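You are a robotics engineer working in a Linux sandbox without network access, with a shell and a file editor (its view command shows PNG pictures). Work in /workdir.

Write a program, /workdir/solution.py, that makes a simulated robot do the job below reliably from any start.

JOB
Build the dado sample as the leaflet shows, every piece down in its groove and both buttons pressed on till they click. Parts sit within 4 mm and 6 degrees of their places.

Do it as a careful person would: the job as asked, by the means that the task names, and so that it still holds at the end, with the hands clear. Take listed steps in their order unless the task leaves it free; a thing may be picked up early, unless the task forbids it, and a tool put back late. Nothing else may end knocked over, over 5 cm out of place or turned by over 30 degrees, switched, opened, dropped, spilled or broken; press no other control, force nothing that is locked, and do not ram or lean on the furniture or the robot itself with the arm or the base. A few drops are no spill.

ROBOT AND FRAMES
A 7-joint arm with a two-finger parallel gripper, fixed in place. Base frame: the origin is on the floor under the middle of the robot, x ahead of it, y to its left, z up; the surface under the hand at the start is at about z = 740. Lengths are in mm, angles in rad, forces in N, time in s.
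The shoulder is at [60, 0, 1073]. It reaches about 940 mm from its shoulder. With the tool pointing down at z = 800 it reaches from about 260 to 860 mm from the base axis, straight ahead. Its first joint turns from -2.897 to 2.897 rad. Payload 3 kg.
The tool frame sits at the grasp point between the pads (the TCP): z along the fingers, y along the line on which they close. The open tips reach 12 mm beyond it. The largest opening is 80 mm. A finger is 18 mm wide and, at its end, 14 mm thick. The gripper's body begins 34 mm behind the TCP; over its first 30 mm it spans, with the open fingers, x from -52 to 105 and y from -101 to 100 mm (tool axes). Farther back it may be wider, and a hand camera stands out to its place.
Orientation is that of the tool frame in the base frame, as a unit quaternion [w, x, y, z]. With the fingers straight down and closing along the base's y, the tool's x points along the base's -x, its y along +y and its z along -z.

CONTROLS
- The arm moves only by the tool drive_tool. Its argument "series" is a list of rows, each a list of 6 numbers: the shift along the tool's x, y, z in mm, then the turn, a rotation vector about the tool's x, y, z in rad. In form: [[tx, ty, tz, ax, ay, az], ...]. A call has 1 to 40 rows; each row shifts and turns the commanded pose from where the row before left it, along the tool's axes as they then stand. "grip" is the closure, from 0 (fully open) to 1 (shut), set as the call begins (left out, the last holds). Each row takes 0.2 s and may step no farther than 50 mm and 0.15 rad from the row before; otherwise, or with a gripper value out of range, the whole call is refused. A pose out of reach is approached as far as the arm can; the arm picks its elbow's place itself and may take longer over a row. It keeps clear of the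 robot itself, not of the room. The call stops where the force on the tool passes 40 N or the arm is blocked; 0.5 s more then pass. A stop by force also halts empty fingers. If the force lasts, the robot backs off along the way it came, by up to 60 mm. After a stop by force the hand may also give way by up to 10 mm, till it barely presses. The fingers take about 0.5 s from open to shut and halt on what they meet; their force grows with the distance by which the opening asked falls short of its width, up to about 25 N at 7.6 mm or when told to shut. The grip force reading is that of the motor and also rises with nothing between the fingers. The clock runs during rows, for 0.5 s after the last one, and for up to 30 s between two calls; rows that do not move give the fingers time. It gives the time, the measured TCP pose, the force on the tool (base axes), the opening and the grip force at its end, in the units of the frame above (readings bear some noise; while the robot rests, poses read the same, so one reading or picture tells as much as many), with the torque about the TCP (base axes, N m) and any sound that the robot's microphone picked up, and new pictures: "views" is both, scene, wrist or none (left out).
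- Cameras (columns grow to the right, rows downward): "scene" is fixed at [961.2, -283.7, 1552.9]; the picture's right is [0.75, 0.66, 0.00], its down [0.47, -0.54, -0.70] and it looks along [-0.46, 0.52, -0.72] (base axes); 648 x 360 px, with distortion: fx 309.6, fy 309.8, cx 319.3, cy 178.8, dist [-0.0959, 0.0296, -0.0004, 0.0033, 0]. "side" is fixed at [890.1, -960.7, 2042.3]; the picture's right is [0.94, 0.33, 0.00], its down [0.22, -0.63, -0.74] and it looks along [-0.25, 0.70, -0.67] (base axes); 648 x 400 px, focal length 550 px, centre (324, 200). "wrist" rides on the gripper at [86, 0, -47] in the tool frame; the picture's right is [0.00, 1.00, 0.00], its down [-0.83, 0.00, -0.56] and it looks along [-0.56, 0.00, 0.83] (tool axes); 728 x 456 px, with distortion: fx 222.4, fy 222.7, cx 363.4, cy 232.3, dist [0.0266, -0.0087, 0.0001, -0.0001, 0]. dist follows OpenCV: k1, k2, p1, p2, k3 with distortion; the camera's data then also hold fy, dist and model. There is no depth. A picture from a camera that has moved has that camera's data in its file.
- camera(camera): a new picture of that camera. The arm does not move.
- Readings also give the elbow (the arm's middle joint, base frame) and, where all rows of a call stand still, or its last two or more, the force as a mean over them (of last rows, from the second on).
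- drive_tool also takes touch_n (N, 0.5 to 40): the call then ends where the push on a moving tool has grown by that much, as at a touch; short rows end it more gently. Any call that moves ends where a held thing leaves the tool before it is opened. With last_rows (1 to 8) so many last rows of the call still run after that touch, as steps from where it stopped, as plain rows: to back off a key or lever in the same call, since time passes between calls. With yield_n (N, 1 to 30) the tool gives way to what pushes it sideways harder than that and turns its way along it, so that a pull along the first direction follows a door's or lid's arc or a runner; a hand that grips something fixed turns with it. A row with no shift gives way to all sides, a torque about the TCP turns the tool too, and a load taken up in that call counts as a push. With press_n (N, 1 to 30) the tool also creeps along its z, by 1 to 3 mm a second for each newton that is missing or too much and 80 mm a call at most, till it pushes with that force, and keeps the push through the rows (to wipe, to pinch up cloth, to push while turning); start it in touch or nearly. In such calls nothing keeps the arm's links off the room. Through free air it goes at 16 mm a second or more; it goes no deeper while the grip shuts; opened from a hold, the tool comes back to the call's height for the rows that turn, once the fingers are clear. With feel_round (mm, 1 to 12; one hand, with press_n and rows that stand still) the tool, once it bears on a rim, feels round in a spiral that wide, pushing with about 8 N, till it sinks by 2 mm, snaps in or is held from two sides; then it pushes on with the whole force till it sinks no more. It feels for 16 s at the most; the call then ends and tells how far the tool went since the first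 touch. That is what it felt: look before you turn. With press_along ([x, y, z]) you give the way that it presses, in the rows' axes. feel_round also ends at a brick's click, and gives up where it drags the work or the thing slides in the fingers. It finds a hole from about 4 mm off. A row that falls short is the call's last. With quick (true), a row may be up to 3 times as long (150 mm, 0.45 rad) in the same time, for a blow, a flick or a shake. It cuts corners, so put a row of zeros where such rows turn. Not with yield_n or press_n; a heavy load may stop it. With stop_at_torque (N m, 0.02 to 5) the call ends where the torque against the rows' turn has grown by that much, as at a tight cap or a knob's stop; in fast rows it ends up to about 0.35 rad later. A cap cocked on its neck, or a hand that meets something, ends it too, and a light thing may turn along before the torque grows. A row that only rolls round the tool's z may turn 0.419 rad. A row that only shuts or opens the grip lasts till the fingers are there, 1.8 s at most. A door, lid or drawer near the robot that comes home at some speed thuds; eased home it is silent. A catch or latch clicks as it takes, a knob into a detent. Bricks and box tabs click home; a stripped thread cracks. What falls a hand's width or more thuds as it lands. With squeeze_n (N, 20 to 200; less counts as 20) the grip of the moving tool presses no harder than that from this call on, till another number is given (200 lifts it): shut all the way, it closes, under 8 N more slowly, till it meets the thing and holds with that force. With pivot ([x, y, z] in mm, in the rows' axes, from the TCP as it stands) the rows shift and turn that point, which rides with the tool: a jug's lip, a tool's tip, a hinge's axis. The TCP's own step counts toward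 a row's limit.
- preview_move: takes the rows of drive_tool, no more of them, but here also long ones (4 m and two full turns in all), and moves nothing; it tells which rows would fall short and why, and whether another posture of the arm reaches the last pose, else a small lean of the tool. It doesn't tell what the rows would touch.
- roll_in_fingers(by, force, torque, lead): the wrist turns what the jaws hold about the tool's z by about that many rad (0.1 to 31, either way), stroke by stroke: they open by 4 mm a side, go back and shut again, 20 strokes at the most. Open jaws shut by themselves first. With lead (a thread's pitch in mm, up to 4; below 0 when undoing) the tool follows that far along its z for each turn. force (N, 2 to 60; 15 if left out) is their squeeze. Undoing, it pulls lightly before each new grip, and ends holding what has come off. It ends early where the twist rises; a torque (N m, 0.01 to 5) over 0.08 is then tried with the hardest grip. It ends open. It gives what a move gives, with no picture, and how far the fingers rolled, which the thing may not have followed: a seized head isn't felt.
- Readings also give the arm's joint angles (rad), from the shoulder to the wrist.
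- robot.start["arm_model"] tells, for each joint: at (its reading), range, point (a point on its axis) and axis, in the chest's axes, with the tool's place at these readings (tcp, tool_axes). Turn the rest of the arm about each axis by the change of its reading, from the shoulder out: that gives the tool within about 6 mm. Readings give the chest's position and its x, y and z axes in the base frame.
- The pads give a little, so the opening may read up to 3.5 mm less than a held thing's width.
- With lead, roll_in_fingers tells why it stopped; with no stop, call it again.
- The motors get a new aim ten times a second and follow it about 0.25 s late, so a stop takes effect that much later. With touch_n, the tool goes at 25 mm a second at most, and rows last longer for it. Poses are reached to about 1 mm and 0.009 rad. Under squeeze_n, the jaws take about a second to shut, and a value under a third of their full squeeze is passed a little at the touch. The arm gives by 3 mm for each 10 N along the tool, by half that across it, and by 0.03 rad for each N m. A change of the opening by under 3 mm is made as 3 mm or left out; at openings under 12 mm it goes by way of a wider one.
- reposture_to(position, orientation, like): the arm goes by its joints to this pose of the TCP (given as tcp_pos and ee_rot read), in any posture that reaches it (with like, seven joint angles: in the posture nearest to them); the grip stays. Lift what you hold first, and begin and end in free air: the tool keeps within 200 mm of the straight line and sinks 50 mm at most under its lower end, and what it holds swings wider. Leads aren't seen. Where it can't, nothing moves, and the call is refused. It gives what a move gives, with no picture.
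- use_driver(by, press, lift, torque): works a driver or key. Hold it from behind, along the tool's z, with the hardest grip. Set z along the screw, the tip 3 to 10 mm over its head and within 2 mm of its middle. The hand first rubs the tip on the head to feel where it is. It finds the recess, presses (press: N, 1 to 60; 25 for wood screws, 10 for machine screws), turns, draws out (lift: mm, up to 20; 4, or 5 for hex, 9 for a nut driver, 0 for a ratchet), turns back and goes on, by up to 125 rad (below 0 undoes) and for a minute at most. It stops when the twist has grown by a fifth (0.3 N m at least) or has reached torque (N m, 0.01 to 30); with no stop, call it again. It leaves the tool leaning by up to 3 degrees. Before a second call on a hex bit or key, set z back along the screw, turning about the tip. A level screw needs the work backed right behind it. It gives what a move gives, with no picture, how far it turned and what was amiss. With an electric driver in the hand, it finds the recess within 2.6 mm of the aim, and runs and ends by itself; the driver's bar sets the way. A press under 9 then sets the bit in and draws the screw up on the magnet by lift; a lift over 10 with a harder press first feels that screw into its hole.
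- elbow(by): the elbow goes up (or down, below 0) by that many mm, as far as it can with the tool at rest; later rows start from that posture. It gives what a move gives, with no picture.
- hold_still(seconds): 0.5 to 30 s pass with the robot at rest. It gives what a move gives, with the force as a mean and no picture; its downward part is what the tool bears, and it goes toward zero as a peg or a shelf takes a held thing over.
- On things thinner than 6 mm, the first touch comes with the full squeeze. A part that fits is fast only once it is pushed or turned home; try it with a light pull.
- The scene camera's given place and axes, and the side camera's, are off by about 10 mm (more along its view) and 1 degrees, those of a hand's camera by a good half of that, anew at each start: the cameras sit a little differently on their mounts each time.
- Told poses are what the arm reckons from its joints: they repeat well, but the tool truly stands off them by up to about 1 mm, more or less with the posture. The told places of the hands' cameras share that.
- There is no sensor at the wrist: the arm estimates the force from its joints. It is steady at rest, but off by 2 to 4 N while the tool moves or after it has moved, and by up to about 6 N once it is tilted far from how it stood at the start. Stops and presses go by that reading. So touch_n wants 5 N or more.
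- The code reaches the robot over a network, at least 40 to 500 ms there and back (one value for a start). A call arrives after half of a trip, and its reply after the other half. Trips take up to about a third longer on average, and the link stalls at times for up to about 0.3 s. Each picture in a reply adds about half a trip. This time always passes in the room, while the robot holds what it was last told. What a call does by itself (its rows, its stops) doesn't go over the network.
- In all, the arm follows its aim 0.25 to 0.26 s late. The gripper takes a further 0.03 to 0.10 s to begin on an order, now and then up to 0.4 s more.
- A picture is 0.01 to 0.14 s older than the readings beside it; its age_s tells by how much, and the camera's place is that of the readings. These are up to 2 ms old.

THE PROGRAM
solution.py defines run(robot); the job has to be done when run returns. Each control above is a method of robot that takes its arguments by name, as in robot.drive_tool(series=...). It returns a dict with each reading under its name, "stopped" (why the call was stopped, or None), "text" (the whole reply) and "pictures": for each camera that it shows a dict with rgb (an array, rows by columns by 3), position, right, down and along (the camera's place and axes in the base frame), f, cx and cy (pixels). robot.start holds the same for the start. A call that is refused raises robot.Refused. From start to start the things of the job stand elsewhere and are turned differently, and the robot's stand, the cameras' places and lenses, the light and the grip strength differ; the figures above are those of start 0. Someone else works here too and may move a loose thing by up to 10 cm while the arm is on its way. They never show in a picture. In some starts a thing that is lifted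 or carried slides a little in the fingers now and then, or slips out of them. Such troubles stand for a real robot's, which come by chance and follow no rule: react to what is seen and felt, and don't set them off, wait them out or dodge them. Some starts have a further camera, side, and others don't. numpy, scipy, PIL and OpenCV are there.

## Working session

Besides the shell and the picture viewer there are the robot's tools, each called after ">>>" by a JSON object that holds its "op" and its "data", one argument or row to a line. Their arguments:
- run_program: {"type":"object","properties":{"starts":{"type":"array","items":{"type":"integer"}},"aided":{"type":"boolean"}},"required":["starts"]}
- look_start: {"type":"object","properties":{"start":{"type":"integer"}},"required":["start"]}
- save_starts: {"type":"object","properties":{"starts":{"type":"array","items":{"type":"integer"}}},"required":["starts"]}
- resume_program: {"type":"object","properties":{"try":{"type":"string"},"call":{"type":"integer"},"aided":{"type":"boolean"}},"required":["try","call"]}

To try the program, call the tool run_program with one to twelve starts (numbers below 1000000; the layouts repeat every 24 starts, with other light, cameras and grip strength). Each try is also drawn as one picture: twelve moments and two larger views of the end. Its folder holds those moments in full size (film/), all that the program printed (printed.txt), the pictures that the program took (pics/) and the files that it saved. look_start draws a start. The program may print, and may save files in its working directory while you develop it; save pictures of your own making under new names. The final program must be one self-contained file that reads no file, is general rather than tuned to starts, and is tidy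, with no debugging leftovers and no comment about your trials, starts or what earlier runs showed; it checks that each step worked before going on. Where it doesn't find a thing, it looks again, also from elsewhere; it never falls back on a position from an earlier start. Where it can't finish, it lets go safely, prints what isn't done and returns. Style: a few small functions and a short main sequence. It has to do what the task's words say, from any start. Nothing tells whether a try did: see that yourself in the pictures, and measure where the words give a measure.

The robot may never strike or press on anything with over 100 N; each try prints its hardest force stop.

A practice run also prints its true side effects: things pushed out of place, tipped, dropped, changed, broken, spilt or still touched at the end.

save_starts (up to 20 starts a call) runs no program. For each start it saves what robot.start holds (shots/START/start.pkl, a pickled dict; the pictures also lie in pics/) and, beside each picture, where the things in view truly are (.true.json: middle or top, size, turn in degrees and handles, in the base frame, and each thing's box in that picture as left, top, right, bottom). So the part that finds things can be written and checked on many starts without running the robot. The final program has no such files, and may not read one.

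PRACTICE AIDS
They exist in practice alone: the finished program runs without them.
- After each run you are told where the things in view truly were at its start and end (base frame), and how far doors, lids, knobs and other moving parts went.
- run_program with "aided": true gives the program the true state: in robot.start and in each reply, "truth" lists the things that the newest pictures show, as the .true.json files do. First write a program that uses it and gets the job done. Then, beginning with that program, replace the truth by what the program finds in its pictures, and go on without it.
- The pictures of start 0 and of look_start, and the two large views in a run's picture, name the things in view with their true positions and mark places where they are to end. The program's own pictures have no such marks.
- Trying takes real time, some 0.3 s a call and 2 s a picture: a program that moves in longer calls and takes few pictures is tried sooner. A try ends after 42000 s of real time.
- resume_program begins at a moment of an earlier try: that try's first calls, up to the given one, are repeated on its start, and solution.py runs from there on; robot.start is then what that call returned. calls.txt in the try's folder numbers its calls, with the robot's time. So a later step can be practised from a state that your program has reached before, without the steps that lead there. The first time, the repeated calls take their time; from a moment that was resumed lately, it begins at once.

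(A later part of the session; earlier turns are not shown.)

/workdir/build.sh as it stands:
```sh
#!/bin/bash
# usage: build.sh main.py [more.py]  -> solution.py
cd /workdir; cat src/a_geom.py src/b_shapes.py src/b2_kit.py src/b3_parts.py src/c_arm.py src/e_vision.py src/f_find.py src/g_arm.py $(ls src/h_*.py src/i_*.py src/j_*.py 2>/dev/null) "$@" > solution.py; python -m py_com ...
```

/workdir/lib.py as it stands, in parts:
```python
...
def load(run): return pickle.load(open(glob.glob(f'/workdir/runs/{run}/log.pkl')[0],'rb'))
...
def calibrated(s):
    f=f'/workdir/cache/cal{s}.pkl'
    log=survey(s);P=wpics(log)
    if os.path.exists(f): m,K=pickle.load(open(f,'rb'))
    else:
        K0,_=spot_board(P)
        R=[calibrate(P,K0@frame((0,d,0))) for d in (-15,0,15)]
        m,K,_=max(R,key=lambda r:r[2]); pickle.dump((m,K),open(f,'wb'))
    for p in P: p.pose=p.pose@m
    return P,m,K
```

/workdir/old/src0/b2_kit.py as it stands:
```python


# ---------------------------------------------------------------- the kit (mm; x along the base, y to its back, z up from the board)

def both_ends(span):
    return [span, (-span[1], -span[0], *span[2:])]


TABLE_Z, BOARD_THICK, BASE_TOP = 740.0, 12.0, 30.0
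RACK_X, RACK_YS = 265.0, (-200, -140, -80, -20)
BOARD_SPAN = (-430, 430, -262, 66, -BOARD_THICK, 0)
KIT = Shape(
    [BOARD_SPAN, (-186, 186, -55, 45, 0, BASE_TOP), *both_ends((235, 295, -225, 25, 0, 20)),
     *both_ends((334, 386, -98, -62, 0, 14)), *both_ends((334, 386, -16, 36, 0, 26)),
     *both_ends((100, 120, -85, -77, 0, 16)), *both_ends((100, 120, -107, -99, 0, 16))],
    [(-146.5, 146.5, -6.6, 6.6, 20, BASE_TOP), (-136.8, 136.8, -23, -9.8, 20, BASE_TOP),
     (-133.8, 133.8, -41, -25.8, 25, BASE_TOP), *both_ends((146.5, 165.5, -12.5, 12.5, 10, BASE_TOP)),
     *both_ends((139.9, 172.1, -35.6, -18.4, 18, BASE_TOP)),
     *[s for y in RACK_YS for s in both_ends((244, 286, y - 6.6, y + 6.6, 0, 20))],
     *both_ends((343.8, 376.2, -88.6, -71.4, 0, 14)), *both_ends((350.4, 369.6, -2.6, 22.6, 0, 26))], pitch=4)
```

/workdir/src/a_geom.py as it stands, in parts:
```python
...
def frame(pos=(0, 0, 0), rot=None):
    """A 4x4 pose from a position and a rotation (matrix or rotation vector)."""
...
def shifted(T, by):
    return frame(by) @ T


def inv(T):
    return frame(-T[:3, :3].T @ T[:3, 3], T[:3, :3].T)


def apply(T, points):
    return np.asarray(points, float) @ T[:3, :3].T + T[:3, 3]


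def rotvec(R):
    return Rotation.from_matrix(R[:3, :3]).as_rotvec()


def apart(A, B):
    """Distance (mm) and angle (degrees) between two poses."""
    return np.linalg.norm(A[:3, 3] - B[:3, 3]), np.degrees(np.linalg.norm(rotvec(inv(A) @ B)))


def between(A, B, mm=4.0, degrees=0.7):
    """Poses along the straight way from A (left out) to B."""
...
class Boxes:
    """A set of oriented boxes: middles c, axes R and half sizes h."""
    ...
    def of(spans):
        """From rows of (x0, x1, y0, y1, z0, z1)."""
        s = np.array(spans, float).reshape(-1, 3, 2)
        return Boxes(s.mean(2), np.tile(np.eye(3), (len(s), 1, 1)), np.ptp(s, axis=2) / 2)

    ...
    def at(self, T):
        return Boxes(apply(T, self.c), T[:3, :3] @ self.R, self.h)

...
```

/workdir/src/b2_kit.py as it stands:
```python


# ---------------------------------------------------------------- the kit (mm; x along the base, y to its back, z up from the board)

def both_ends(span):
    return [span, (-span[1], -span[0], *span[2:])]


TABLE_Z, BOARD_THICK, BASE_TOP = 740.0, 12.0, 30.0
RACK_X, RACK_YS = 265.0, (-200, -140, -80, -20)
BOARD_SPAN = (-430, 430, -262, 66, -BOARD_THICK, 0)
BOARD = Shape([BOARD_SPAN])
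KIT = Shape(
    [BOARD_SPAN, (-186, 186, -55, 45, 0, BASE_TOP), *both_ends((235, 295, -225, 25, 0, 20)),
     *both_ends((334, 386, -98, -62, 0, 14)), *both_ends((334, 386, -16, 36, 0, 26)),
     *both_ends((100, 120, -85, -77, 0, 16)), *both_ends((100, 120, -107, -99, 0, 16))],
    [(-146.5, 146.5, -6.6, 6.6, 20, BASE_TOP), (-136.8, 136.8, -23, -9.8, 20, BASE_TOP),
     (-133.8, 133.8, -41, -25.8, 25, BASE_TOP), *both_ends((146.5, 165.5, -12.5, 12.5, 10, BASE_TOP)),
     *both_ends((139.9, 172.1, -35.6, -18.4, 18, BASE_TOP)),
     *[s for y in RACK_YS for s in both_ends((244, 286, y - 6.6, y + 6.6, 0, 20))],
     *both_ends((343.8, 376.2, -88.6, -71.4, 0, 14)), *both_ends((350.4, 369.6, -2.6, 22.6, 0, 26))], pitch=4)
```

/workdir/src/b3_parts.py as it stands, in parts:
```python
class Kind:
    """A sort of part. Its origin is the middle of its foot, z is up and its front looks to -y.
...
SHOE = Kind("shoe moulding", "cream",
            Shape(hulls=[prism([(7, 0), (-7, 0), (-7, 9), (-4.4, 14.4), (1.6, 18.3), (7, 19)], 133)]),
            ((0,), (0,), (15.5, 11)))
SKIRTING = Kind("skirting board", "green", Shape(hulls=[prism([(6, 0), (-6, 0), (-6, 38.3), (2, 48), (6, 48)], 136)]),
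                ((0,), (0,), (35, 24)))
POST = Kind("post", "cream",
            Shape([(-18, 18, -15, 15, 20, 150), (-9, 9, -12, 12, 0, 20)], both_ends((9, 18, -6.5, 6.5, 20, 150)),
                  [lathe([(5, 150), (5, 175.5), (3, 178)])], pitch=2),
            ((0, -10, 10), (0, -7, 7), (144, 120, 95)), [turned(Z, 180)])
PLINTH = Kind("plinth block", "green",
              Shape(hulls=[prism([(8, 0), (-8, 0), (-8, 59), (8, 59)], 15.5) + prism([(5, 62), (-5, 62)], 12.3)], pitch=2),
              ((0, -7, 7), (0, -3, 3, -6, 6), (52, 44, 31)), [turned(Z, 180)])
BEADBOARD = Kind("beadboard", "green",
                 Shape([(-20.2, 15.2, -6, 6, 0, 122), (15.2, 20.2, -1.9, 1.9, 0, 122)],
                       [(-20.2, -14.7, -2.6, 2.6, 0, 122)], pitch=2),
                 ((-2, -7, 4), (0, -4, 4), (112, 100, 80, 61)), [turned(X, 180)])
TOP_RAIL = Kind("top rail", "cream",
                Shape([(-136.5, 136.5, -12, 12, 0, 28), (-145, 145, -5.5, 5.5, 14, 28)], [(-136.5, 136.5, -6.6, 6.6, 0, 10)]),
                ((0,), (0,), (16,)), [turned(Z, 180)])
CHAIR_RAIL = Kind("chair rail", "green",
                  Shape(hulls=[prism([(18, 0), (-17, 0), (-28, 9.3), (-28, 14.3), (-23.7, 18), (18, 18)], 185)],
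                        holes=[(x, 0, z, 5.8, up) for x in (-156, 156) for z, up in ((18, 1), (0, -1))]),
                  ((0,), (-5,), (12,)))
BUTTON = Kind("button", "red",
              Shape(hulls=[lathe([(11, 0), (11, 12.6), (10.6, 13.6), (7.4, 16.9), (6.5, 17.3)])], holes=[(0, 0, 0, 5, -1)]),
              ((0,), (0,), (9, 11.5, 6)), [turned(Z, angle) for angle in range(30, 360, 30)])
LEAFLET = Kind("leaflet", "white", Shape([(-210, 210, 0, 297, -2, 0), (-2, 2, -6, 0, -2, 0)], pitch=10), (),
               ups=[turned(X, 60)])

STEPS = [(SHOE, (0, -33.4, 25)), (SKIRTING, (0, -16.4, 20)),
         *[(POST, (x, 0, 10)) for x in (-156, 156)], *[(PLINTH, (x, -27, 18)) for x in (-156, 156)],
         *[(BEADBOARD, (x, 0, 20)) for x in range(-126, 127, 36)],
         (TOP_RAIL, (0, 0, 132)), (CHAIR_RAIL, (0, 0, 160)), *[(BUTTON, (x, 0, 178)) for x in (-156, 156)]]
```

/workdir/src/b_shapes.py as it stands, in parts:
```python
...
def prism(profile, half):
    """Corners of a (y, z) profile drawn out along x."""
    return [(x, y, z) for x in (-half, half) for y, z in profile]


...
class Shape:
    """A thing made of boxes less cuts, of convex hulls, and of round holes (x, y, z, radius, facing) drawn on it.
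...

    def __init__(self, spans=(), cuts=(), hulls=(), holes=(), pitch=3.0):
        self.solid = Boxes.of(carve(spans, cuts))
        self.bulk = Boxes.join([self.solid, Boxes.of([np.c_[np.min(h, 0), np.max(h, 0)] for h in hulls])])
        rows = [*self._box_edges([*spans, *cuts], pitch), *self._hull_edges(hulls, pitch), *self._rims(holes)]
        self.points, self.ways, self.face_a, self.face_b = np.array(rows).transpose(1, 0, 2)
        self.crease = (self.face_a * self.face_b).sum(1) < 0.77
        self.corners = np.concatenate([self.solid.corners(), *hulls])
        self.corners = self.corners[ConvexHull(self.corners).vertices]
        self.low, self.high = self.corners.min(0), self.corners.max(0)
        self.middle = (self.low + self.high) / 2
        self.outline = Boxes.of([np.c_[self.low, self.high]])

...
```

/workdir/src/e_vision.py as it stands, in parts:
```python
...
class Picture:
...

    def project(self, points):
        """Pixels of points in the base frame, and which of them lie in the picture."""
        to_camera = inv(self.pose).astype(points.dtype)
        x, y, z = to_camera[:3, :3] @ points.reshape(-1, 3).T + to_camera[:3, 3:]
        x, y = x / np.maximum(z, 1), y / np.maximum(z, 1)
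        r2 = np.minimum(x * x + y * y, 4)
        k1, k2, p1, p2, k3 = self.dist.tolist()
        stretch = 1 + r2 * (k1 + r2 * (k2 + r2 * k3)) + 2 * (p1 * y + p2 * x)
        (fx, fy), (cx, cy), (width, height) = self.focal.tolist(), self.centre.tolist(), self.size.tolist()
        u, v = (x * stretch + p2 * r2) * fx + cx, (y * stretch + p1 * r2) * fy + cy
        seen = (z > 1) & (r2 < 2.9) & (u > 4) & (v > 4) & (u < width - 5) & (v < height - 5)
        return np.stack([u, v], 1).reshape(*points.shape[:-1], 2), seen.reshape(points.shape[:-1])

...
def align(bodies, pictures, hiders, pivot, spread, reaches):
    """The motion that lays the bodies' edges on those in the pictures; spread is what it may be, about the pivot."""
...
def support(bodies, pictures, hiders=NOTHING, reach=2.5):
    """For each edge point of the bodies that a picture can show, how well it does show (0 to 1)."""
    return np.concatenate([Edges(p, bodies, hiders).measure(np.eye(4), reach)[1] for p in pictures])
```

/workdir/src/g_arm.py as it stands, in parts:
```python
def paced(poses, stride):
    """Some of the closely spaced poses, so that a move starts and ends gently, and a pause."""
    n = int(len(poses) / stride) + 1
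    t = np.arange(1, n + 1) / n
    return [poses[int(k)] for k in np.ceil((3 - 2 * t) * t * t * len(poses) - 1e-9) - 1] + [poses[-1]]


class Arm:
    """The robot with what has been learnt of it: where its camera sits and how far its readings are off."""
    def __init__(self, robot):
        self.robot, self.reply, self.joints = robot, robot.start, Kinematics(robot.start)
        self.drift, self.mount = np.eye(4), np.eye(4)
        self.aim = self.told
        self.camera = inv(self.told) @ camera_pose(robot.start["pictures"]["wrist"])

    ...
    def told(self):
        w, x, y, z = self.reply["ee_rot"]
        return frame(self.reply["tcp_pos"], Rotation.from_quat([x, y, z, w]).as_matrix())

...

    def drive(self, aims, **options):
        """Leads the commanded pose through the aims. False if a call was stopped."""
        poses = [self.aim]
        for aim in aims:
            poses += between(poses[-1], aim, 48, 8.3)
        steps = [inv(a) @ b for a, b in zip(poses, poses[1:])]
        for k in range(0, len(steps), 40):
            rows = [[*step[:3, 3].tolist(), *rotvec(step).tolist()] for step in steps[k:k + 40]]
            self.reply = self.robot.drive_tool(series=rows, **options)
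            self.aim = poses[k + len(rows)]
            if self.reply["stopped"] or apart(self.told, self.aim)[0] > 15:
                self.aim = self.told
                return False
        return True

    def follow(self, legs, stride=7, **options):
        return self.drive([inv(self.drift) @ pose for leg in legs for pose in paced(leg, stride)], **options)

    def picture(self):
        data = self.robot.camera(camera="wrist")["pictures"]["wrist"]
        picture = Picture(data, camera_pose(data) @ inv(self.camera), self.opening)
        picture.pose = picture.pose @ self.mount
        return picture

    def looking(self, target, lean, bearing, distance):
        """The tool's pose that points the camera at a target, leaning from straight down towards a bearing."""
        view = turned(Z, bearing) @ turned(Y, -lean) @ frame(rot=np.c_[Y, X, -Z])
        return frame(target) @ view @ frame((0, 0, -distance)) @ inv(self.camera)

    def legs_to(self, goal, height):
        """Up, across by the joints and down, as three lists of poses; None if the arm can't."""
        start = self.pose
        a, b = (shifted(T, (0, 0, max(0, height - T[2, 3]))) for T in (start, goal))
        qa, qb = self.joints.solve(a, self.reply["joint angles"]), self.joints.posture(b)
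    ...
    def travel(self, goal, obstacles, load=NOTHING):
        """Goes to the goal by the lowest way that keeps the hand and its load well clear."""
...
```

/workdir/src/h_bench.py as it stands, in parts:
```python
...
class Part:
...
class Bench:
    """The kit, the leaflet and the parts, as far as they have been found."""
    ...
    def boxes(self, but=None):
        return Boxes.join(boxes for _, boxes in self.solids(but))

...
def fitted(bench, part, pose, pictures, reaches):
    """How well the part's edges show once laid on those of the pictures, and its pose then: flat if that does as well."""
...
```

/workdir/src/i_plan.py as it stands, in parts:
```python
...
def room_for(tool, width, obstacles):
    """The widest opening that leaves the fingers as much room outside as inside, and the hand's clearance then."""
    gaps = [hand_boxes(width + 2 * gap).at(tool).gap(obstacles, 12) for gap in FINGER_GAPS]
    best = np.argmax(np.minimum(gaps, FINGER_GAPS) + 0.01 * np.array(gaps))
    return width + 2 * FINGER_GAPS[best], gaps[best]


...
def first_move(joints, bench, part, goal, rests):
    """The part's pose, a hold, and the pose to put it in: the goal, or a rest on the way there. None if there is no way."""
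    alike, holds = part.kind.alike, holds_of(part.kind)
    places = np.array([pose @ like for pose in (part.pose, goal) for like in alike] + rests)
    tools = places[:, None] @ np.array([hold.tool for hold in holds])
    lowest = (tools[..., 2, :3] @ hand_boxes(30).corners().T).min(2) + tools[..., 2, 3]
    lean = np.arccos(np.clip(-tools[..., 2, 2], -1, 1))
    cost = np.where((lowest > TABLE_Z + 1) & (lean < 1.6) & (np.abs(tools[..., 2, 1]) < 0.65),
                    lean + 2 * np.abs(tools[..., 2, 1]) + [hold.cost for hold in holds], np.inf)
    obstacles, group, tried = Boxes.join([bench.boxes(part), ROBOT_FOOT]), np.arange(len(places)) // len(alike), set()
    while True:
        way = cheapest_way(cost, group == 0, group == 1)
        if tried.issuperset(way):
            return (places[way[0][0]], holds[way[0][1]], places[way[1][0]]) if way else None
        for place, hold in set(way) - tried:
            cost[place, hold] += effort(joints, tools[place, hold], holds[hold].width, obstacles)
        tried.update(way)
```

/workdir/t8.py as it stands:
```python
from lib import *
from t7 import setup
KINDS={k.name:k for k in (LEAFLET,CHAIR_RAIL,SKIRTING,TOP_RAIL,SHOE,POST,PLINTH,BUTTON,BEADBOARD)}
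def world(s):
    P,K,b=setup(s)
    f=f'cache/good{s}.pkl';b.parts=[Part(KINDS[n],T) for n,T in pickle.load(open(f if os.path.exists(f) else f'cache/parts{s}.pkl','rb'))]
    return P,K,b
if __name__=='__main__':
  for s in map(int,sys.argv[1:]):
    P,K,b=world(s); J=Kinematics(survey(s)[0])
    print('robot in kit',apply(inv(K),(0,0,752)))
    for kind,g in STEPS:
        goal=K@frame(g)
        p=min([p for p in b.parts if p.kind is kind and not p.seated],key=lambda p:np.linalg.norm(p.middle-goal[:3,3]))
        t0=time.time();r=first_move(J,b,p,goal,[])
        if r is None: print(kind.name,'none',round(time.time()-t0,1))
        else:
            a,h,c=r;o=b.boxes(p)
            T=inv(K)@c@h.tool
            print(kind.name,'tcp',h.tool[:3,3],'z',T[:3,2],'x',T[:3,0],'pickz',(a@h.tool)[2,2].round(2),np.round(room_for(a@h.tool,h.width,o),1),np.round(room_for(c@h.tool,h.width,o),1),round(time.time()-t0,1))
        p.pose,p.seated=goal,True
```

>>> {"op": "run_program", "data": {
  "starts": [0]
}}

```text
start 0: the program ran to its end; ended at 69 s after 48 calls; force stops 0; side effects: none; picture: runs/011_start0/film.png
truly, at the start (base frame, mm): beadboard middle [251.0, 414.0, 813.0], turned -45.0 degrees; beadboard middle [294.0, 456.0, 813.0], turned -45.0 degrees; beadboard middle [336.0, 498.0, 813.0], turned -45.0 degrees; beadboard middle [378.0, 541.0, 813.0], turned -45.0 degrees; fluted post middle [381.0, 647.0, 841.0], turned 50.0 degrees; plinth block middle [209.0, 475.0, 783.0], turned 130.0 degrees; beadboard middle [626.0, 39.0, 813.0], turned -45.0 degrees; beadboard middle [668.0, 81.0, 813.0], turned -45.0 degrees; beadboard middle [711.0, 124.0, 813.0], turned -45.0 degrees; beadboard middle [753.0, 166.0, 813.0], turned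 -45.0 degrees; fluted post middle [792.0, 270.0, 829.0], turned 122.0 degrees; plinth block middle [845.0, 173.0, 783.0], turned 131.0 degrees; skirting board middle [515.0, 303.0, 776.0], turned -45.0 degrees; shoe moulding middle [484.0, 271.0, 761.0], turned -45.0 degrees; grooved top rail middle [450.0, 237.0, 766.0], turned -45.0 degrees; chair rail middle [408.0, 196.0, 761.0], turned -45.0 degrees
truly, at the end (base frame, mm): beadboard middle [251.0, 414.0, 813.0], turned -45.0 degrees; beadboard middle [294.0, 456.0, 813.0], turned -45.0 degrees; beadboard middle [336.0, 498.0, 813.0], turned -45.0 degrees; beadboard middle [378.0, 541.0, 813.0], turned -45.0 degrees; fluted post middle [381.0, 647.0, 841.0], turned 50.0 degrees; plinth block middle [180.0, 451.0, 760.0], turned 130.0 degrees; beadboard middle [626.0, 39.0, 813.0], turned -45.0 degrees; beadboard middle [668.0, 81.0, 813.0], turned -45.0 degrees; beadboard middle [711.0, 124.0, 813.0], turned -45.0 degrees; beadboard middle [753.0, 166.0, 813.0], turned -45.0 degrees; fluted post middle [792.0, 270.0, 829.0], turned 122.0 degrees; plinth block middle [845.0, 173.0, 783.0], turned 131.0 degrees; skirting board middle [515.0, 303.0, 776.0], turned -45.0 degrees; shoe moulding middle [484.0, 271.0, 761.0], turned -45.0 degrees; grooved top rail middle [450.0, 237.0, 766.0], turned -45.0 degrees; chair rail middle [408.0, 196.0, 761.0], turned -45.0 degrees
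 0.546,
 rest t47.2 [-0.17 -0.13 11.95] [-0.77  1.85  1.25] F [0.6, -0.2, -0.3] [0.52, -0.15, -0.34] None 0.0 19.7
 up1 t48.4 [-0.31 -0.13 12.95] [-0.77  1.85  1.25] F [0.2, -0.4, -0.7] [0.16, -0.4, -0.66] None 0.0 19.6
 up1 t49.7 [-0.31  0.01 13.95] [-0.77  1.85  1.25] F [0.1, -0.1, -1.0] [0.15, -0.1, -0.89] None 0.0 19.4
 up1 t50.9 [-0.24 -0.34 15.15] [-0.77  1.85  1.25] F [-0.6, 0.0, -0.8] [-0.48, -0.04, -0.85] None 0.0 19.8
 up8 t52.2 [-0.1  -0.2  22.95] [-0.77  1.85  1.25] F [-0.7, -1.0, -1.6] [-0.75, -0.97, -1.53] None 0.0 19.4
touch2 t54.4 [-0.31 -0.41 11.95] [-0.77  1.85  1.25] F [-1.5, 0.3, 1.3] None stopped in row 8: the force on the tool changed by as much as was asked; the commanded pose now lies on the row's line, as far along as the tool got 0.0 20.0
t: 54.4
tcp_pos: [215.0, 505.1, 764.0]
ee_rot: [-0.001, 0.383, 0.924, 0.0]
ft_force: [-1.5, 0.3, 1.3]
moment: [0.01, -0.23, 0.02]
gripper_width: 0.0
gripper_force: 20.0
joint angles: [1.504, 0.545, -0
 rest t55.6 [-0.31 -0.41 11.95] [-0.77  1.85  1.25] F [-1.4, 0.4, 1.0] [-1.39, 0.37, 1.02] None 0.0 19.4
 up1 t56.9 [-0.31 -0.55 12.95] [-0.77  1.85  1.25] F [-1.0, 0.1, 0.4] [-1.05, 0.09, 0.45] None 0.0 19.5
 up1 t58.2 [-0.31 -0.41 13.95] [-0.77  1.85  1.25] F [-0.5, -0.1, -0.3] [-0.54, -0.07, -0.27] None 0.0 20.0
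 up1 t59.4 [-0.1  -0.34 14.95] [-0.77  1.85  1.25] F [0.4, -0.5, -1.0] [0.25, -0.45, -0.94] None 0.0 19.6
 up8 t60.7 [-0.38 -0.62 22.65] [-0.77  1.85  1.25] F [-0.8, -0.4, -1.7] [-0.64, -0.3, -1.72] None 0.0 19.4
touch5 t62.2 [-0.52 -0.06 11.85] [-0.77  1.85  1.25] F [-0.5, -0.4, 0.9] None stopped in row 4: the force on the tool changed by as much as was asked; the commanded pose now lies on the row's line, as far along as the tool got 0.0 19.3
t: 62.2
tcp_pos: [215.1, 505.5, 763.9]
ee_rot: [-0.001, 0.383, 0.924, 0.0]
ft_force: [-0.5, -0.4, 0.9]
moment: [-0.06, -0.3, 0.13]
gripper_width: 0.0
gripper_force: 19.3
joint angles: [1.504, 0.546, -
 rest t63.5 [-0.52 -0.06 11.85] [-0.77  1.85  1.25] F [-0.4, -0.5, 1.1] [-0.36, -0.63, 1.23] None 0.0 19.2
 up1 t64.8 [-0.52  0.08 12.95] [-0.77  1.85  1.25] F [-0.1, 0.0, 0.2] [-0.12, -0.06, 0.27] None 0.0 19.9
 up1 t66.0 [-0.1   0.08 13.95] [-0.77  1.85  1.25] F [-0.5, -0.7, -0.4] [-0.45, -0.64, -0.41] None 0.0 19.4
 up1 t67.3 [-0.38 -0.06 14.95] [-0.77  1.85  1.25] F [-0.6, -1.0, -0.9] [-0.61, -1.01, -0.88] None 0.0 19.1
 up8 t68.5 [-0.31  0.01 22.85] [-0.77  1.85  1.25] F [-1.2, 0.4, -1.7] [-1.18, 0.17, -1.77] None 0.0 19.5
real 51.86569166183472
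```

```bash
cd /workdir && grep -v "^t:\|^tcp_pos\|^ee_rot\|^ft_f\|^moment\|^gripper\|^joint\|^ 0" runs/011_start0/printed.txt | cut -c1-130 | head -36
```

```text
trav t3.8 [ 0.04  0.37 -0.05] [-4.46  0.31  3.1 ] F [-0.2, -0.4, 1.2] [-0.07, -0.45, 1.07] None 79.9 0.1
down t5.5 [-0.03 -0.13 -0.05] [-2.61  1.08  3.1 ] F [-1.3, -0.6, 1.3] None None 0.0 20.5
peck t6.7 [ 0.04 -0.06  0.75] [-0.77  1.85 -5.05] F [-0.4, -0.2, 1.0] None None 0.0 19.7
peck t8.0 [ 0.39  0.72 -0.35] [6.31 0.45 3.1 ] F [-0.9, -0.8, 1.2] None None 0.0 19.3
peck t9.2 [-0.73 -0.41  0.35] [-1.39 -7.08  3.1 ] F [-0.5, 0.5, -0.1] None None 0.0 19.3
peck t10.5 [ 0.04 -0.2  -0.25] [-0.77  1.85 -7.67] F [-1.2, 0.4, 0.9] None None 0.0 19.7
on3 t11.6 [ 0.04 -0.2  -0.65] [-0.77  1.85 -5.05] F [-0.5, 0.2, 0.9] None None 0.0 20.2
on10 t12.6 [-0.03  0.15 -0.55] [-0.77  1.85 -7.67] F [-0.4, -0.6, 0.7] None None 0.0 19.3
on30 t13.7 [-0.1  -0.06 -0.85] [-2.61  1.08 -5.05] F [-0.4, -1.0, 1.0] None None 0.0 19.2
on60 t14.7 [ 0.18 -0.62 -0.35] [-2.61  1.08 -5.05] F [-0.5, 0.0, 0.3] None None 0.0 19.3
step(0.5, 0, 0) t16.0 [-0.32  0.51  0.05] [-2.61  1.08  3.1 ] F [-2.0, -0.1, -0.4] None None 0.0 19.5
step(0.5, 0, 0) t17.2 [ 0.6   0.16 -0.15] [ 4.46 -0.31 -3.21] F [-0.7, -0.2, 0.1] None None 0.0 19.9
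step(0.5, 0, 0) t18.5 [-0.53  0.15  0.05] [ 5.54  2.3  -3.21] F [-1.0, -0.4, 0.3] None None 0.0 19.4
step(0, 0.5, 0) t19.8 [ 0.04 -0.2  -0.35] [-2.61  1.08  5.71] F [1.0, -0.1, -0.4] None None 0.0 20.1
step(0, 0.5, 0) t21.0 [0.18 0.08 0.15] [-2.61  1.08 -3.21] F [-1.0, -0.7, 1.0] None None 0.0 19.2
step(0, 0.5, 0) t22.3 [0.04 0.22 0.05] [-2.61  1.08 -3.21] F [-1.0, -1.0, 0.2] None None 0.0 19.0
step(-1, 0, 0) t23.6 [ 0.12 -0.42 -0.45] [ 1.53 -3.69  3.1 ] F [-0.8, -0.2, 1.7] None None 0.0 19.6
step(-1, 0, 0) t24.9 [ 0.05 -0.49  0.75] [ 1.53 -3.69  3.1 ] F [0.3, 0.6, 0.5] None None 0.0 19.7
step(-1, 0, 0) t26.2 [ 0.19  0.5  -0.25] [2.16 5.23 3.1 ] F [-0.3, 0.1, 0.2] None None 0.0 19.3
step(0, -1, 0) t27.4 [-0.38  0.23  0.15] [-7.38 -3.07 -5.05] F [-0.5, 0.6, 0.4] None None 0.0 20.0
step(0, -1, 0) t28.7 [ 0.54 -0.27 -0.25] [8.15 1.22 1.25] F [-1.0, 0.2, -0.4] None None 0.0 19.6
step(0, -1, 0) t29.9 [-0.87  0.3   0.05] [-0.77  1.85  1.25] F [-0.5, 0.7, -0.2] None None 0.0 19.1
real 17.0173761844635
near t31.4 [-0.24 -0.06 -0.65] [-0.77  1.85  1.25] F [-1.1, -0.8, 1.3] None None 0.0 19.9
touch0.5 t36.2 [ 0.04 -0.62 11.85] [-0.77  1.85  1.25] F [-0.1, 0.1, 1.8] None stopped in row 21: the force on the tool changed by
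 rest t37.4 [-0.03 -0.41 11.85] [-0.77  1.85  1.25] F [0.4, 0.7, 1.2] [0.26, 0.71, 1.24] None 0.0 19.3
 up1 t38.7 [-0.1  -0.62 12.85] [-0.77  1.85  1.25] F [-0.1, 0.2, 0.2] [-0.11, 0.15, 0.24] None 0.0 19.4
 up1 t40.0 [ 0.11 -0.41 13.95] [-0.77  1.85  1.25] F [0.3, -0.2, -0.1] [0.33, -0.22, -0.05] None 0.0 19.3
 up1 t41.3 [-0.1  -0.48 15.05] [-0.77  1.85  1.25] F [0.3, -0.6, -1.0] [0.39, -0.59, -0.94] None 0.0 19.4
 up8 t42.5 [-0.17  0.01 22.85] [-0.77  1.85  1.25] F [-0.2, -0.6, -0.8] [-0.09, -0.49, -0.94] None 0.0 19.5
touch1 t45.9 [-0.24 -0.2  11.95] [-0.77  1.85  1.25] F [0.3, -0.4, -0.1] None stopped in row 14: the force on the tool changed by 
 rest t47.2 [-0.17 -0.13 11.95] [-0.77  1.85  1.25] F [0.6, -0.2, -0.3] [0.52, -0.15, -0.34] None 0.0 19.7
 up1 t48.4 [-0.31 -0.13 12.95] [-0.77  1.85  1.25] F [0.2, -0.4, -0.7] [0.16, -0.4, -0.66] None 0.0 19.6
 up1 t49.7 [-0.31  0.01 13.95] [-0.77  1.85  1.25] F [0.1, -0.1, -1.0] [0.15, -0.1, -0.89] None 0.0 19.4
 up1 t50.9 [-0.24 -0.34 15.15] [-0.77  1.85  1.25] F [-0.6, 0.0, -0.8] [-0.48, -0.04, -0.85] None 0.0 19.8
 up8 t52.2 [-0.1  -0.2  22.95] [-0.77  1.85  1.25] F [-0.7, -1.0, -1.6] [-0.75, -0.97, -1.53] None 0.0 19.4
```

```bash
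cd /workdir
cat > tmain.py <<'EOF'
np.set_printoptions(suppress=True,precision=2,linewidth=200)
def run(robot):
    A=Arm(robot)
    K=frame((579.43,366.65,752.05),np.radians(-45.1)*Z)
    obs=Boxes.of([(-2000,2000,-2000,2000,700,930)])
    DOWN=frame(rot=np.c_[-X,Y,-Z])
    rng=np.random.default_rng(0)
    def err(G):
        e=inv(G)@A.told
        return np.r_[e[:3,3],rotvec(e)*1000]
    def go(aims):
        A.drive(aims)
    for name in ('same','wig','wigslow','wig0','yawwig','trans','transwig'):
        E=[]
        for trial in range(4):
            G=K@frame((rng.uniform(-150,150),0,260),rng.normal(0,.02,3))@DOWN
            A.follow([between(A.pose,shifted(G,30*Z)),between(shifted(G,30*Z),G)])
            row=[err(G)];aim=G
            for k in range(4):
                w=frame((2,2,-4),(.02,.02,.02))
                if name=='same': go([aim@w,aim,aim])
                if name in('wig','wigslow','wig0','yawwig'):
                    if k: aim=aim@inv(A.told)@G
                    if name=='wig': go([aim@w,aim@w,aim,aim])
                    if name=='wig0': go([aim@w,aim@w,aim])
                    if name=='yawwig': w=frame((0,0,-4),(0,0,.02));go([aim@w,aim@w,aim,aim])
                    if name=='wigslow': go([aim@w]+between(aim@w,aim,1,.4)+[aim])
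                if name=='trans':
                    aim=shifted(aim,.7*(G[:3,3]-A.told[:3,3]));go([aim,aim])
                if name=='transwig':
                    aim=shifted(aim,(G[:3,3]-A.told[:3,3])*(k>0));w=frame((1.5,1.5,-3));go([aim@w,aim@w,aim,aim])
                row.append(err(G))
            E.append(row)
        E=np.array(E)
        print(name)
        print(np.sqrt((E**2).mean(0)))
        if name=='same': print('std',E[:,1:].std(1).mean(0))
EOF
./build.sh tmain.py
```

```text
(no output)
```

>>> {"op": "run_program", "data": {
  "starts": [0]
}}

```text
start 0: the program ran to its end; ended at 226 s after 140 calls; force stops 0; side effects: none; picture: runs/012_start0/film.png
truly, at the start (base frame, mm): beadboard middle [251.0, 414.0, 813.0], turned -45.0 degrees; beadboard middle [294.0, 456.0, 813.0], turned -45.0 degrees; beadboard middle [336.0, 498.0, 813.0], turned -45.0 degrees; beadboard middle [378.0, 541.0, 813.0], turned -45.0 degrees; fluted post middle [381.0, 647.0, 841.0], turned 50.0 degrees; plinth block middle [209.0, 475.0, 783.0], turned 130.0 degrees; beadboard middle [626.0, 39.0, 813.0], turned -45.0 degrees; beadboard middle [668.0, 81.0, 813.0], turned -45.0 degrees; beadboard middle [711.0, 124.0, 813.0], turned -45.0 degrees; beadboard middle [753.0, 166.0, 813.0], turned -45.0 degrees; fluted post middle [792.0, 270.0, 829.0], turned 122.0 degrees; plinth block middle [845.0, 173.0, 783.0], turned 131.0 degrees; skirting board middle [515.0, 303.0, 776.0], turned -45.0 degrees; shoe moulding middle [484.0, 271.0, 761.0], turned -45.0 degrees; grooved top rail middle [450.0, 237.0, 766.0], turned -45.0 degrees; chair rail middle [408.0, 196.0, 761.0], turned -45.0 degrees
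truly, at the end (base frame, mm): beadboard middle [251.0, 414.0, 813.0], turned -45.0 degrees; beadboard middle [294.0, 456.0, 813.0], turned -45.0 degrees; beadboard middle [336.0, 498.0, 813.0], turned -45.0 degrees; beadboard middle [378.0, 541.0, 813.0], turned -45.0 degrees; fluted post middle [381.0, 647.0, 841.0], turned 50.0 degrees; plinth block middle [209.0, 475.0, 783.0], turned 130.0 degrees; beadboard middle [626.0, 39.0, 813.0], turned -45.0 degrees; beadboard middle [668.0, 81.0, 813.0], turned -45.0 degrees; beadboard middle [711.0, 124.0, 813.0], turned -45.0 degrees; beadboard middle [753.0, 166.0, 813.0], turned -45.0 degrees; fluted post middle [792.0, 270.0, 829.0], turned 122.0 degrees; plinth block middle [845.0, 173.0, 783.0], turned 131.0 degrees; skirting board middle [515.0, 303.0, 776.0], turned -45.0 degrees; shoe moulding middle [484.0, 271.0, 761.0], turned -45.0 degrees; grooved top rail middle [450.0, 237.0, 766.0], turned -45.0 degrees; chair rail middle [408.0, 196.0, 761.0], turned -45.0 degrees
same
[[0.27 0.25 0.26 2.78 3.26 1.6 ]
 [0.48 0.31 0.47 1.42 2.62 2.01]
 [0.35 0.34 0.31 3.49 1.24 1.96]
 [0.52 0.47 0.22 1.9  1.4  2.26]
 [0.57 0.26 0.23 1.41 1.47 1.26]]
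std [0.19 0.17 0.18 1.4  1.27 1.07]
wig
[[0.61 0.44 0.32 1.11 1.86 1.58]
 [1.12 0.52 0.6  1.31 1.24 1.44]
 [0.55 0.2  0.4  2.69 2.58 1.88]
 [0.57 0.21 0.4  3.02 3.1  2.84]
 [0.58 0.41 0.57 3.11 2.52 1.48]]
wigslow
[[1.46 1.43 0.14 2.2  2.35 1.98]
 [1.44 1.34 0.29 2.02 3.39 2.86]
 [0.47 0.48 0.55 2.48 2.66 2.27]
 [0.39 0.42 0.33 2.65 3.07 3.96]
 [0.32 0.35 0.4  1.65 4.67 3.92]]
wig0
[[2.36 2.47 0.24 2.34 2.63 1.56]
 [2.59 2.42 0.58 2.4  3.6  1.99]
 [0.23 0.35 0.67 2.75 4.11 4.14]
 [0.38 0.4  0.52 2.02 5.07 3.38]
 [0.41 0.42 0.72 4.26 4.61 2.71]]
yawwig
[[2.7  2.57 0.65 3.79 2.49 2.67]
 [2.68 2.55 0.54 4.18 2.95 1.32]
 [0.37 0.29 0.56 2.83 3.17 1.14]
 [0.36 0.32 0.35 6.   3.44 2.21]
 [0.39 0.25 0.23 3.7  2.57 2.77]]
trans
[[2.26 2.28 0.39 3.17 6.19 2.32]
 [0.76 0.79 0.63 2.84 5.88 2.31]
 [0.64 0.25 0.46 3.17 6.19 2.32]
 [0.23 0.34 0.4  2.84 5.88 2.31]
 [0.39 0.44 0.59 2.84 5.88 2.31]]
transwig
[[2.   2.55 0.21 3.27 4.06 4.28]
 [1.86 2.29 0.19 3.27 4.06 4.28]
 [0.45 0.29 0.18 3.88 3.76 4.28]
 [0.37 0.16 0.39 3.88 3.76 4.28]
 [0.32 0.11 0.23 3.27 4.06 4.28]]
```

```bash
cd /workdir
python - <<'EOF'
s=open('/workdir/src/g_arm.py').read()
s=s.replace("        self.aim = self.told\n        self.camera","        self.camera")
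a=s.index('    def drive(');b=s.index('    def picture(')
s=s[:a]+'''    def drive(self, aims, **options):
        """Leads the tool through these poses. False if it was stopped or fell short."""
        poses = [self.pose]
        for aim in aims:
            poses += between(poses[-1], aim, 48, 8.3)
        steps = [inv(a) @ b for a, b in zip(poses, poses[1:])]
        for k in range(0, len(steps), 40):
            rows = [[*step[:3, 3].tolist(), *rotvec(step).tolist()] for step in steps[k:k + 40]]
            self.reply = self.robot.drive_tool(series=rows, **options)
            if self.reply["stopped"] or apart(self.pose, poses[k + len(rows)])[0] > 15:
                return False
        return True

    def follow(self, legs, stride=7, **options):
        return self.drive([pose for leg in legs for pose in paced(leg, stride)], **options)

    def rise(self, by):
        return self.follow([between(self.pose, shifted(self.pose, by * Z))])

    def grip(self, opening):
        self.drive([self.pose], grip=float(np.clip(1 - opening / 80, 0, 1)))

    def settle(self, goal, point=(0, 0, 0), within=0.25):
        """Brings a point that rides with the tool to its place. The joints stick, so each try comes from a little above."""
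        for k in range(10):
            miss = apply(goal, point) - apply(self.pose, point)
            askew = apart(self.pose, goal)[1] > 0.35 and k < 4
            if np.abs(miss * (1, 1, 0.4)).max() < within and not askew:
                return
            aim = goal if askew else shifted(self.pose, miss)
            self.drive([shifted(aim, 2.5 * Z), aim, aim])

'''+s[b:]
open('/workdir/src/g_arm.py','w').write(s)

s=open('/workdir/src/b_shapes.py').read()
s=s.replace("holes=(), pitch=3.0):","holes=(), pitch=3.0, bulk=None):")
s=s.replace("Boxes.of([np.c_[np.min(h, 0), np.max(h, 0)] for h in hulls])])","Boxes.of(bulk or [np.c_[np.min(h, 0), np.max(h, 0)] for h in hulls])])")
open('/workdir/src/b_shapes.py','w').write(s)
s=open('/workdir/src/b3_parts.py').read()
s=s.replace('''SKIRTING = Kind("skirting board", "green", Shape(hulls=[prism([(6, 0), (-6, 0), (-6, 38.3), (2, 48), (6, 48)], 136)]),
''','''SKIRTING = Kind("skirting board", "green",
                Shape(hulls=[prism([(6, 0), (-6, 0), (-6, 38.3), (2, 48), (6, 48)], 136)],
                      bulk=[(-136, 136, -6, 6, 0, 41), (-136, 136, -3.8, 6, 41, 44.5), (-136, 136, -1, 6, 44.5, 48)]),
''')
s=s.replace('''STEPS = [(SHOE, (0, -33.4, 25)), (SKIRTING, (0, -16.4, 20)),
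         *[(POST, (x, 0, 10)) for x in (-156, 156)], *[(PLINTH, (x, -27, 18)) for x in (-156, 156)],
         *[(BEADBOARD, (x, 0, 20)) for x in range(-126, 127, 36)],
         (TOP_RAIL, (0, 0, 132)), (CHAIR_RAIL, (0, 0, 160)), *[(BUTTON, (x, 0, 178)) for x in (-156, 156)]]''',
'''# The leaflet's steps: what, where its foot belongs, and the heights above that at which it enters something.
STEPS = [(SHOE, (0, -33.4, 25), (5,)), (SKIRTING, (0, -16.4, 20), (10,)),
         *[(POST, (x, 0, 10), (20,)) for x in (-156, 156)], *[(PLINTH, (x, -27, 18), (12,)) for x in (-156, 156)],
         (BEADBOARD, (-126, 0, 20), (140, 10)), *[(BEADBOARD, (x, 0, 20), (122, 10)) for x in range(-90, 91, 36)],
         (BEADBOARD, (126, 0, 20), (140, 122, 10)), (TOP_RAIL, (0, 0, 132), (14,)), (CHAIR_RAIL, (0, 0, 160), (28,)),
         *[(BUTTON, (x, 0, 178), (10,)) for x in (-156, 156)]]''')
open('/workdir/src/b3_parts.py','w').write(s)
EOF
cat > src/j_work.py <<'EOF'


# ---------------------------------------------------------------- the work

class Builder:
    def __init__(self, robot):
        self.arm, self.bench, self.held, self.grasp = Arm(robot), None, None, None

    def look(self):
        """A picture whose place has been set right by the kit's edges in it, and the tool's place with it."""
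        picture, bench = self.arm.picture(), self.bench
        if self.held:
            self.held.pose = picture.tool @ self.grasp
        motion = align([(KIT, bench.kit)], [picture], bench.boxes(), picture.tool, (0.6, 0.6, 0.6, 0.002, 0.002, 0.002),
                       (4, 3, 2, 1.5))
        self.arm.drift = inv(motion)
        picture.move(self.arm.drift)
        if self.held:
            self.held.pose = picture.tool @ self.grasp
        return picture

    def pick(self, part, hold, like):
        arm, bench = self.arm, self.bench
        tool = part.pose @ like @ hold.tool
        opening = room_for(tool, hold.width, bench.boxes(part))[0]
        arm.travel(shifted(tool, 45 * Z), bench.boxes())
        picture = self.look()
        shown, pose = fitted(bench, part, part.pose, [picture], (10, 6, 4, 3, 2, 1.5))
        LOG(self, 'hover', picture, part, 'shown %.2f' % shown, delta(part.pose, pose))
        part.pose = pose @ like
        tool = part.pose @ hold.tool
        arm.grip(opening)
        arm.settle(shifted(tool, 30 * Z), within=0.7)
        ok = arm.drive([tool, tool], touch_n=6)
        e = delta(tool, arm.pose)
        arm.grip(0)
        self.held, self.grasp = part, inv(arm.pose) @ part.pose
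        LOG(self, 'grip', None, part, ok, e, delta(tool, arm.pose), arm.opening, arm.reply['gripper_force'])
        self.grasp = squared(self.grasp, inv(hold.tool))
        arm.rise(30)

    def look_at_held(self):
        picture, part = self.look(), self.held
        motion = align([part.body], [picture], self.bench.boxes(part), picture.tool, (0.7, 0.25, 0.7, 0.003, 0.01, 0.003),
                       (6, 4, 3, 2, 1.5))
        part.pose = motion @ part.pose
        before, self.grasp = self.grasp, inv(picture.tool) @ part.pose
        LOG(self, 'held', picture, part, 'shown %.2f' % support([part.body], [picture], self.bench.boxes(part)).mean(),
            delta(inv(self.grasp), inv(before)), 'drift', delta(self.arm.told, self.arm.pose))

    def insert(self, goal, mouths):
        arm, part, shape = self.arm, self.held, self.held.kind.shape
        arm.travel(shifted(goal, (mouths[0] + 4) * Z) @ inv(self.grasp), self.bench.boxes(part), shape.bulk.at(self.grasp))
        self.look_at_held()
        tries = iter(PECKS)
        offset = next(tries)
        for mouth in (*mouths, 0):
            while True:
                if mouth:
                    hover = shifted(goal @ frame(offset), (mouth + 2) * Z) @ inv(self.grasp)
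                    if arm.pose[2, 3] > hover[2, 3] + 8:
                        arm.drive([shifted(arm.pose, (hover[2, 3] - arm.pose[2, 3]) * Z)], touch_n=6)
                        self.look_at_held()
                        hover = shifted(goal @ frame(offset), (mouth + 2) * Z) @ inv(self.grasp)
                    arm.settle(hover, self.grasp[:3, 3])
                e = delta(goal, arm.pose @ self.grasp)
                drop = 6 if mouth else (arm.pose @ self.grasp)[2, 3] - goal[2, 3] + 3
                arm.drive(between(arm.pose, shifted(arm.pose, -drop * Z), 1.5), touch_n=6)
                height = (arm.pose @ self.grasp)[2, 3] - goal[2, 3]
                LOG(self, 'peck', None, part, mouth, offset, e, '->', delta(goal, arm.pose @ self.grasp), bool(arm.reply['stopped']), arm.reply['ft_force'])
                if not mouth or height < mouth - 2:
                    break
                offset = next(tries)
        self.look_at_held()

    def release(self, width):
        arm, part = self.arm, self.held
        part.pose = arm.pose @ self.grasp
        arm.grip(room_for(arm.pose, width, self.bench.boxes(part))[0])
        self.held = None
        arm.rise(45)


PECKS = [(0, 0, 0)] + [(x * r, y * r, 0) for r in (0.5, 0.9, 1.4) for x, y in ((0, 1), (0, -1), (1, 0), (-1, 0), (1, 1), (-1, -1), (1, -1), (-1, 1))]


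def squared(grasp, planned):
    """The part's pose in the hand once the pads have centred it and laid it flat."""
    off = grasp @ inv(planned)
    return frame(off[:3, 3] * (1, 0, 1), rotvec(off) * Y) @ planned
EOF
python - <<'EOF'
s=open('/workdir/src/e_vision.py').read()
s=s.replace('''    def project(self''','''    def move(self, motion):
        self.pose, self.tool, self.blockers = motion @ self.pose, motion @ self.tool, self.blockers.at(motion)

    def project(self''',1)
open('/workdir/src/e_vision.py','w').write(s)
s=open('/workdir/src/i_plan.py').read()
s=s.replace("(places[way[0][0]], holds[way[0][1]], places[way[1][0]])","(alike[way[0][0]], holds[way[0][1]], places[way[1][0]])")
open('/workdir/src/i_plan.py','w').write(s)
EOF
cat > devlog.py <<'EOF'


import pickle, time
np.set_printoptions(suppress=True, precision=2, linewidth=250)
RECORD, T0 = [], time.time()


def delta(A, B):
    e = inv(A) @ B
    return '[%.2f %.2f %.2f|%.0f %.0f %.0f]' % (*e[:3, 3], *rotvec(e) * 1000)


def LOG(b, tag, picture, part, *words):
    if picture is not None:
        d = {k: v for k, v in picture.__dict__.items() if k not in ('smooth', 'blockers', 'rgb')}
        d['blockers'] = (picture.blockers.c, picture.blockers.R, picture.blockers.h)
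        d['png'] = cv2.imencode('.png', picture.rgb)[1].tobytes()
        RECORD.append(dict(tag=tag, picture=d, part=b.bench.parts.index(part) if part else None, kit=b.bench.kit, span=b.bench.table_span,
                           board=b.bench.board_colour, parts=[(p.kind.name, p.pose, p.seated) for p in b.bench.parts]))
    print('%4.0f %4.0f' % (time.time() - T0, b.arm.reply['t']), '#%d' % (len(RECORD) - 1) if picture is not None else '  ', tag, part.kind.name[:5] if part else '', *words, flush=True)


def SAVE():
    pickle.dump(RECORD, open('rec.pkl', 'wb'))
EOF
cat > mk0.py <<'EOF'
from lib import *
s=int(sys.argv[1])
from t8 import world
P,K,b=world(s);m=pickle.load(open(f'cache/cal{s}.pkl','rb'))[0]
for p in b.parts:
    if p.kind is not LEAFLET: p.pose=fitted(b,p,p.pose,P,(3,2,1.5))[1]
print('KNOWN=',repr(dict(mount=m.tolist(),kit=K.tolist(),span=[float(v) for v in b.table_span],board=b.board_colour.tolist(),parts=[(p.kind.name,p.pose.tolist()) for p in b.parts])))
EOF
export OMP_NUM_THREADS=1; python mk0.py 0 > known.py
cat > tmain.py <<'EOF'
KINDS={k.name:k for k in (LEAFLET,CHAIR_RAIL,SKIRTING,TOP_RAIL,SHOE,POST,PLINTH,BUTTON,BEADBOARD)}
def known(robot):
    B=Builder(robot);b=B.bench=Bench.__new__(Bench)
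    b.kit,b.table_span,b.board_colour=np.array(KNOWN['kit']),KNOWN['span'],np.array(KNOWN['board'])
    b.parts=[Part(KINDS[n],np.array(T)) for n,T in KNOWN['parts']];B.arm.mount=np.array(KNOWN['mount'])
    return B
def run(robot):
    B=known(robot);b=B.bench
    try:
        for kind,g,mouths in STEPS[:4]+STEPS[6:9]:
            goal=b.kit@frame(g)
            p=min([p for p in b.parts if p.kind is kind and not p.seated],key=lambda p:np.linalg.norm(p.middle-goal[:3,3]))
            like,hold,goal=first_move(B.arm.joints,b,p,goal,[])
            B.pick(p,hold,like);B.insert(goal,mouths);B.release(hold.width)
            pic=B.look();shown,p.pose=fitted(b,p,p.pose,[pic],(4,3,2,1.5));p.seated=True
            LOG(B,'after',pic,p,'shown %.2f'%shown,delta(goal,p.pose))
    finally: SAVE()
EOF
./build.sh devlog.py known.py tmain.py
```

```text
(no output)
```

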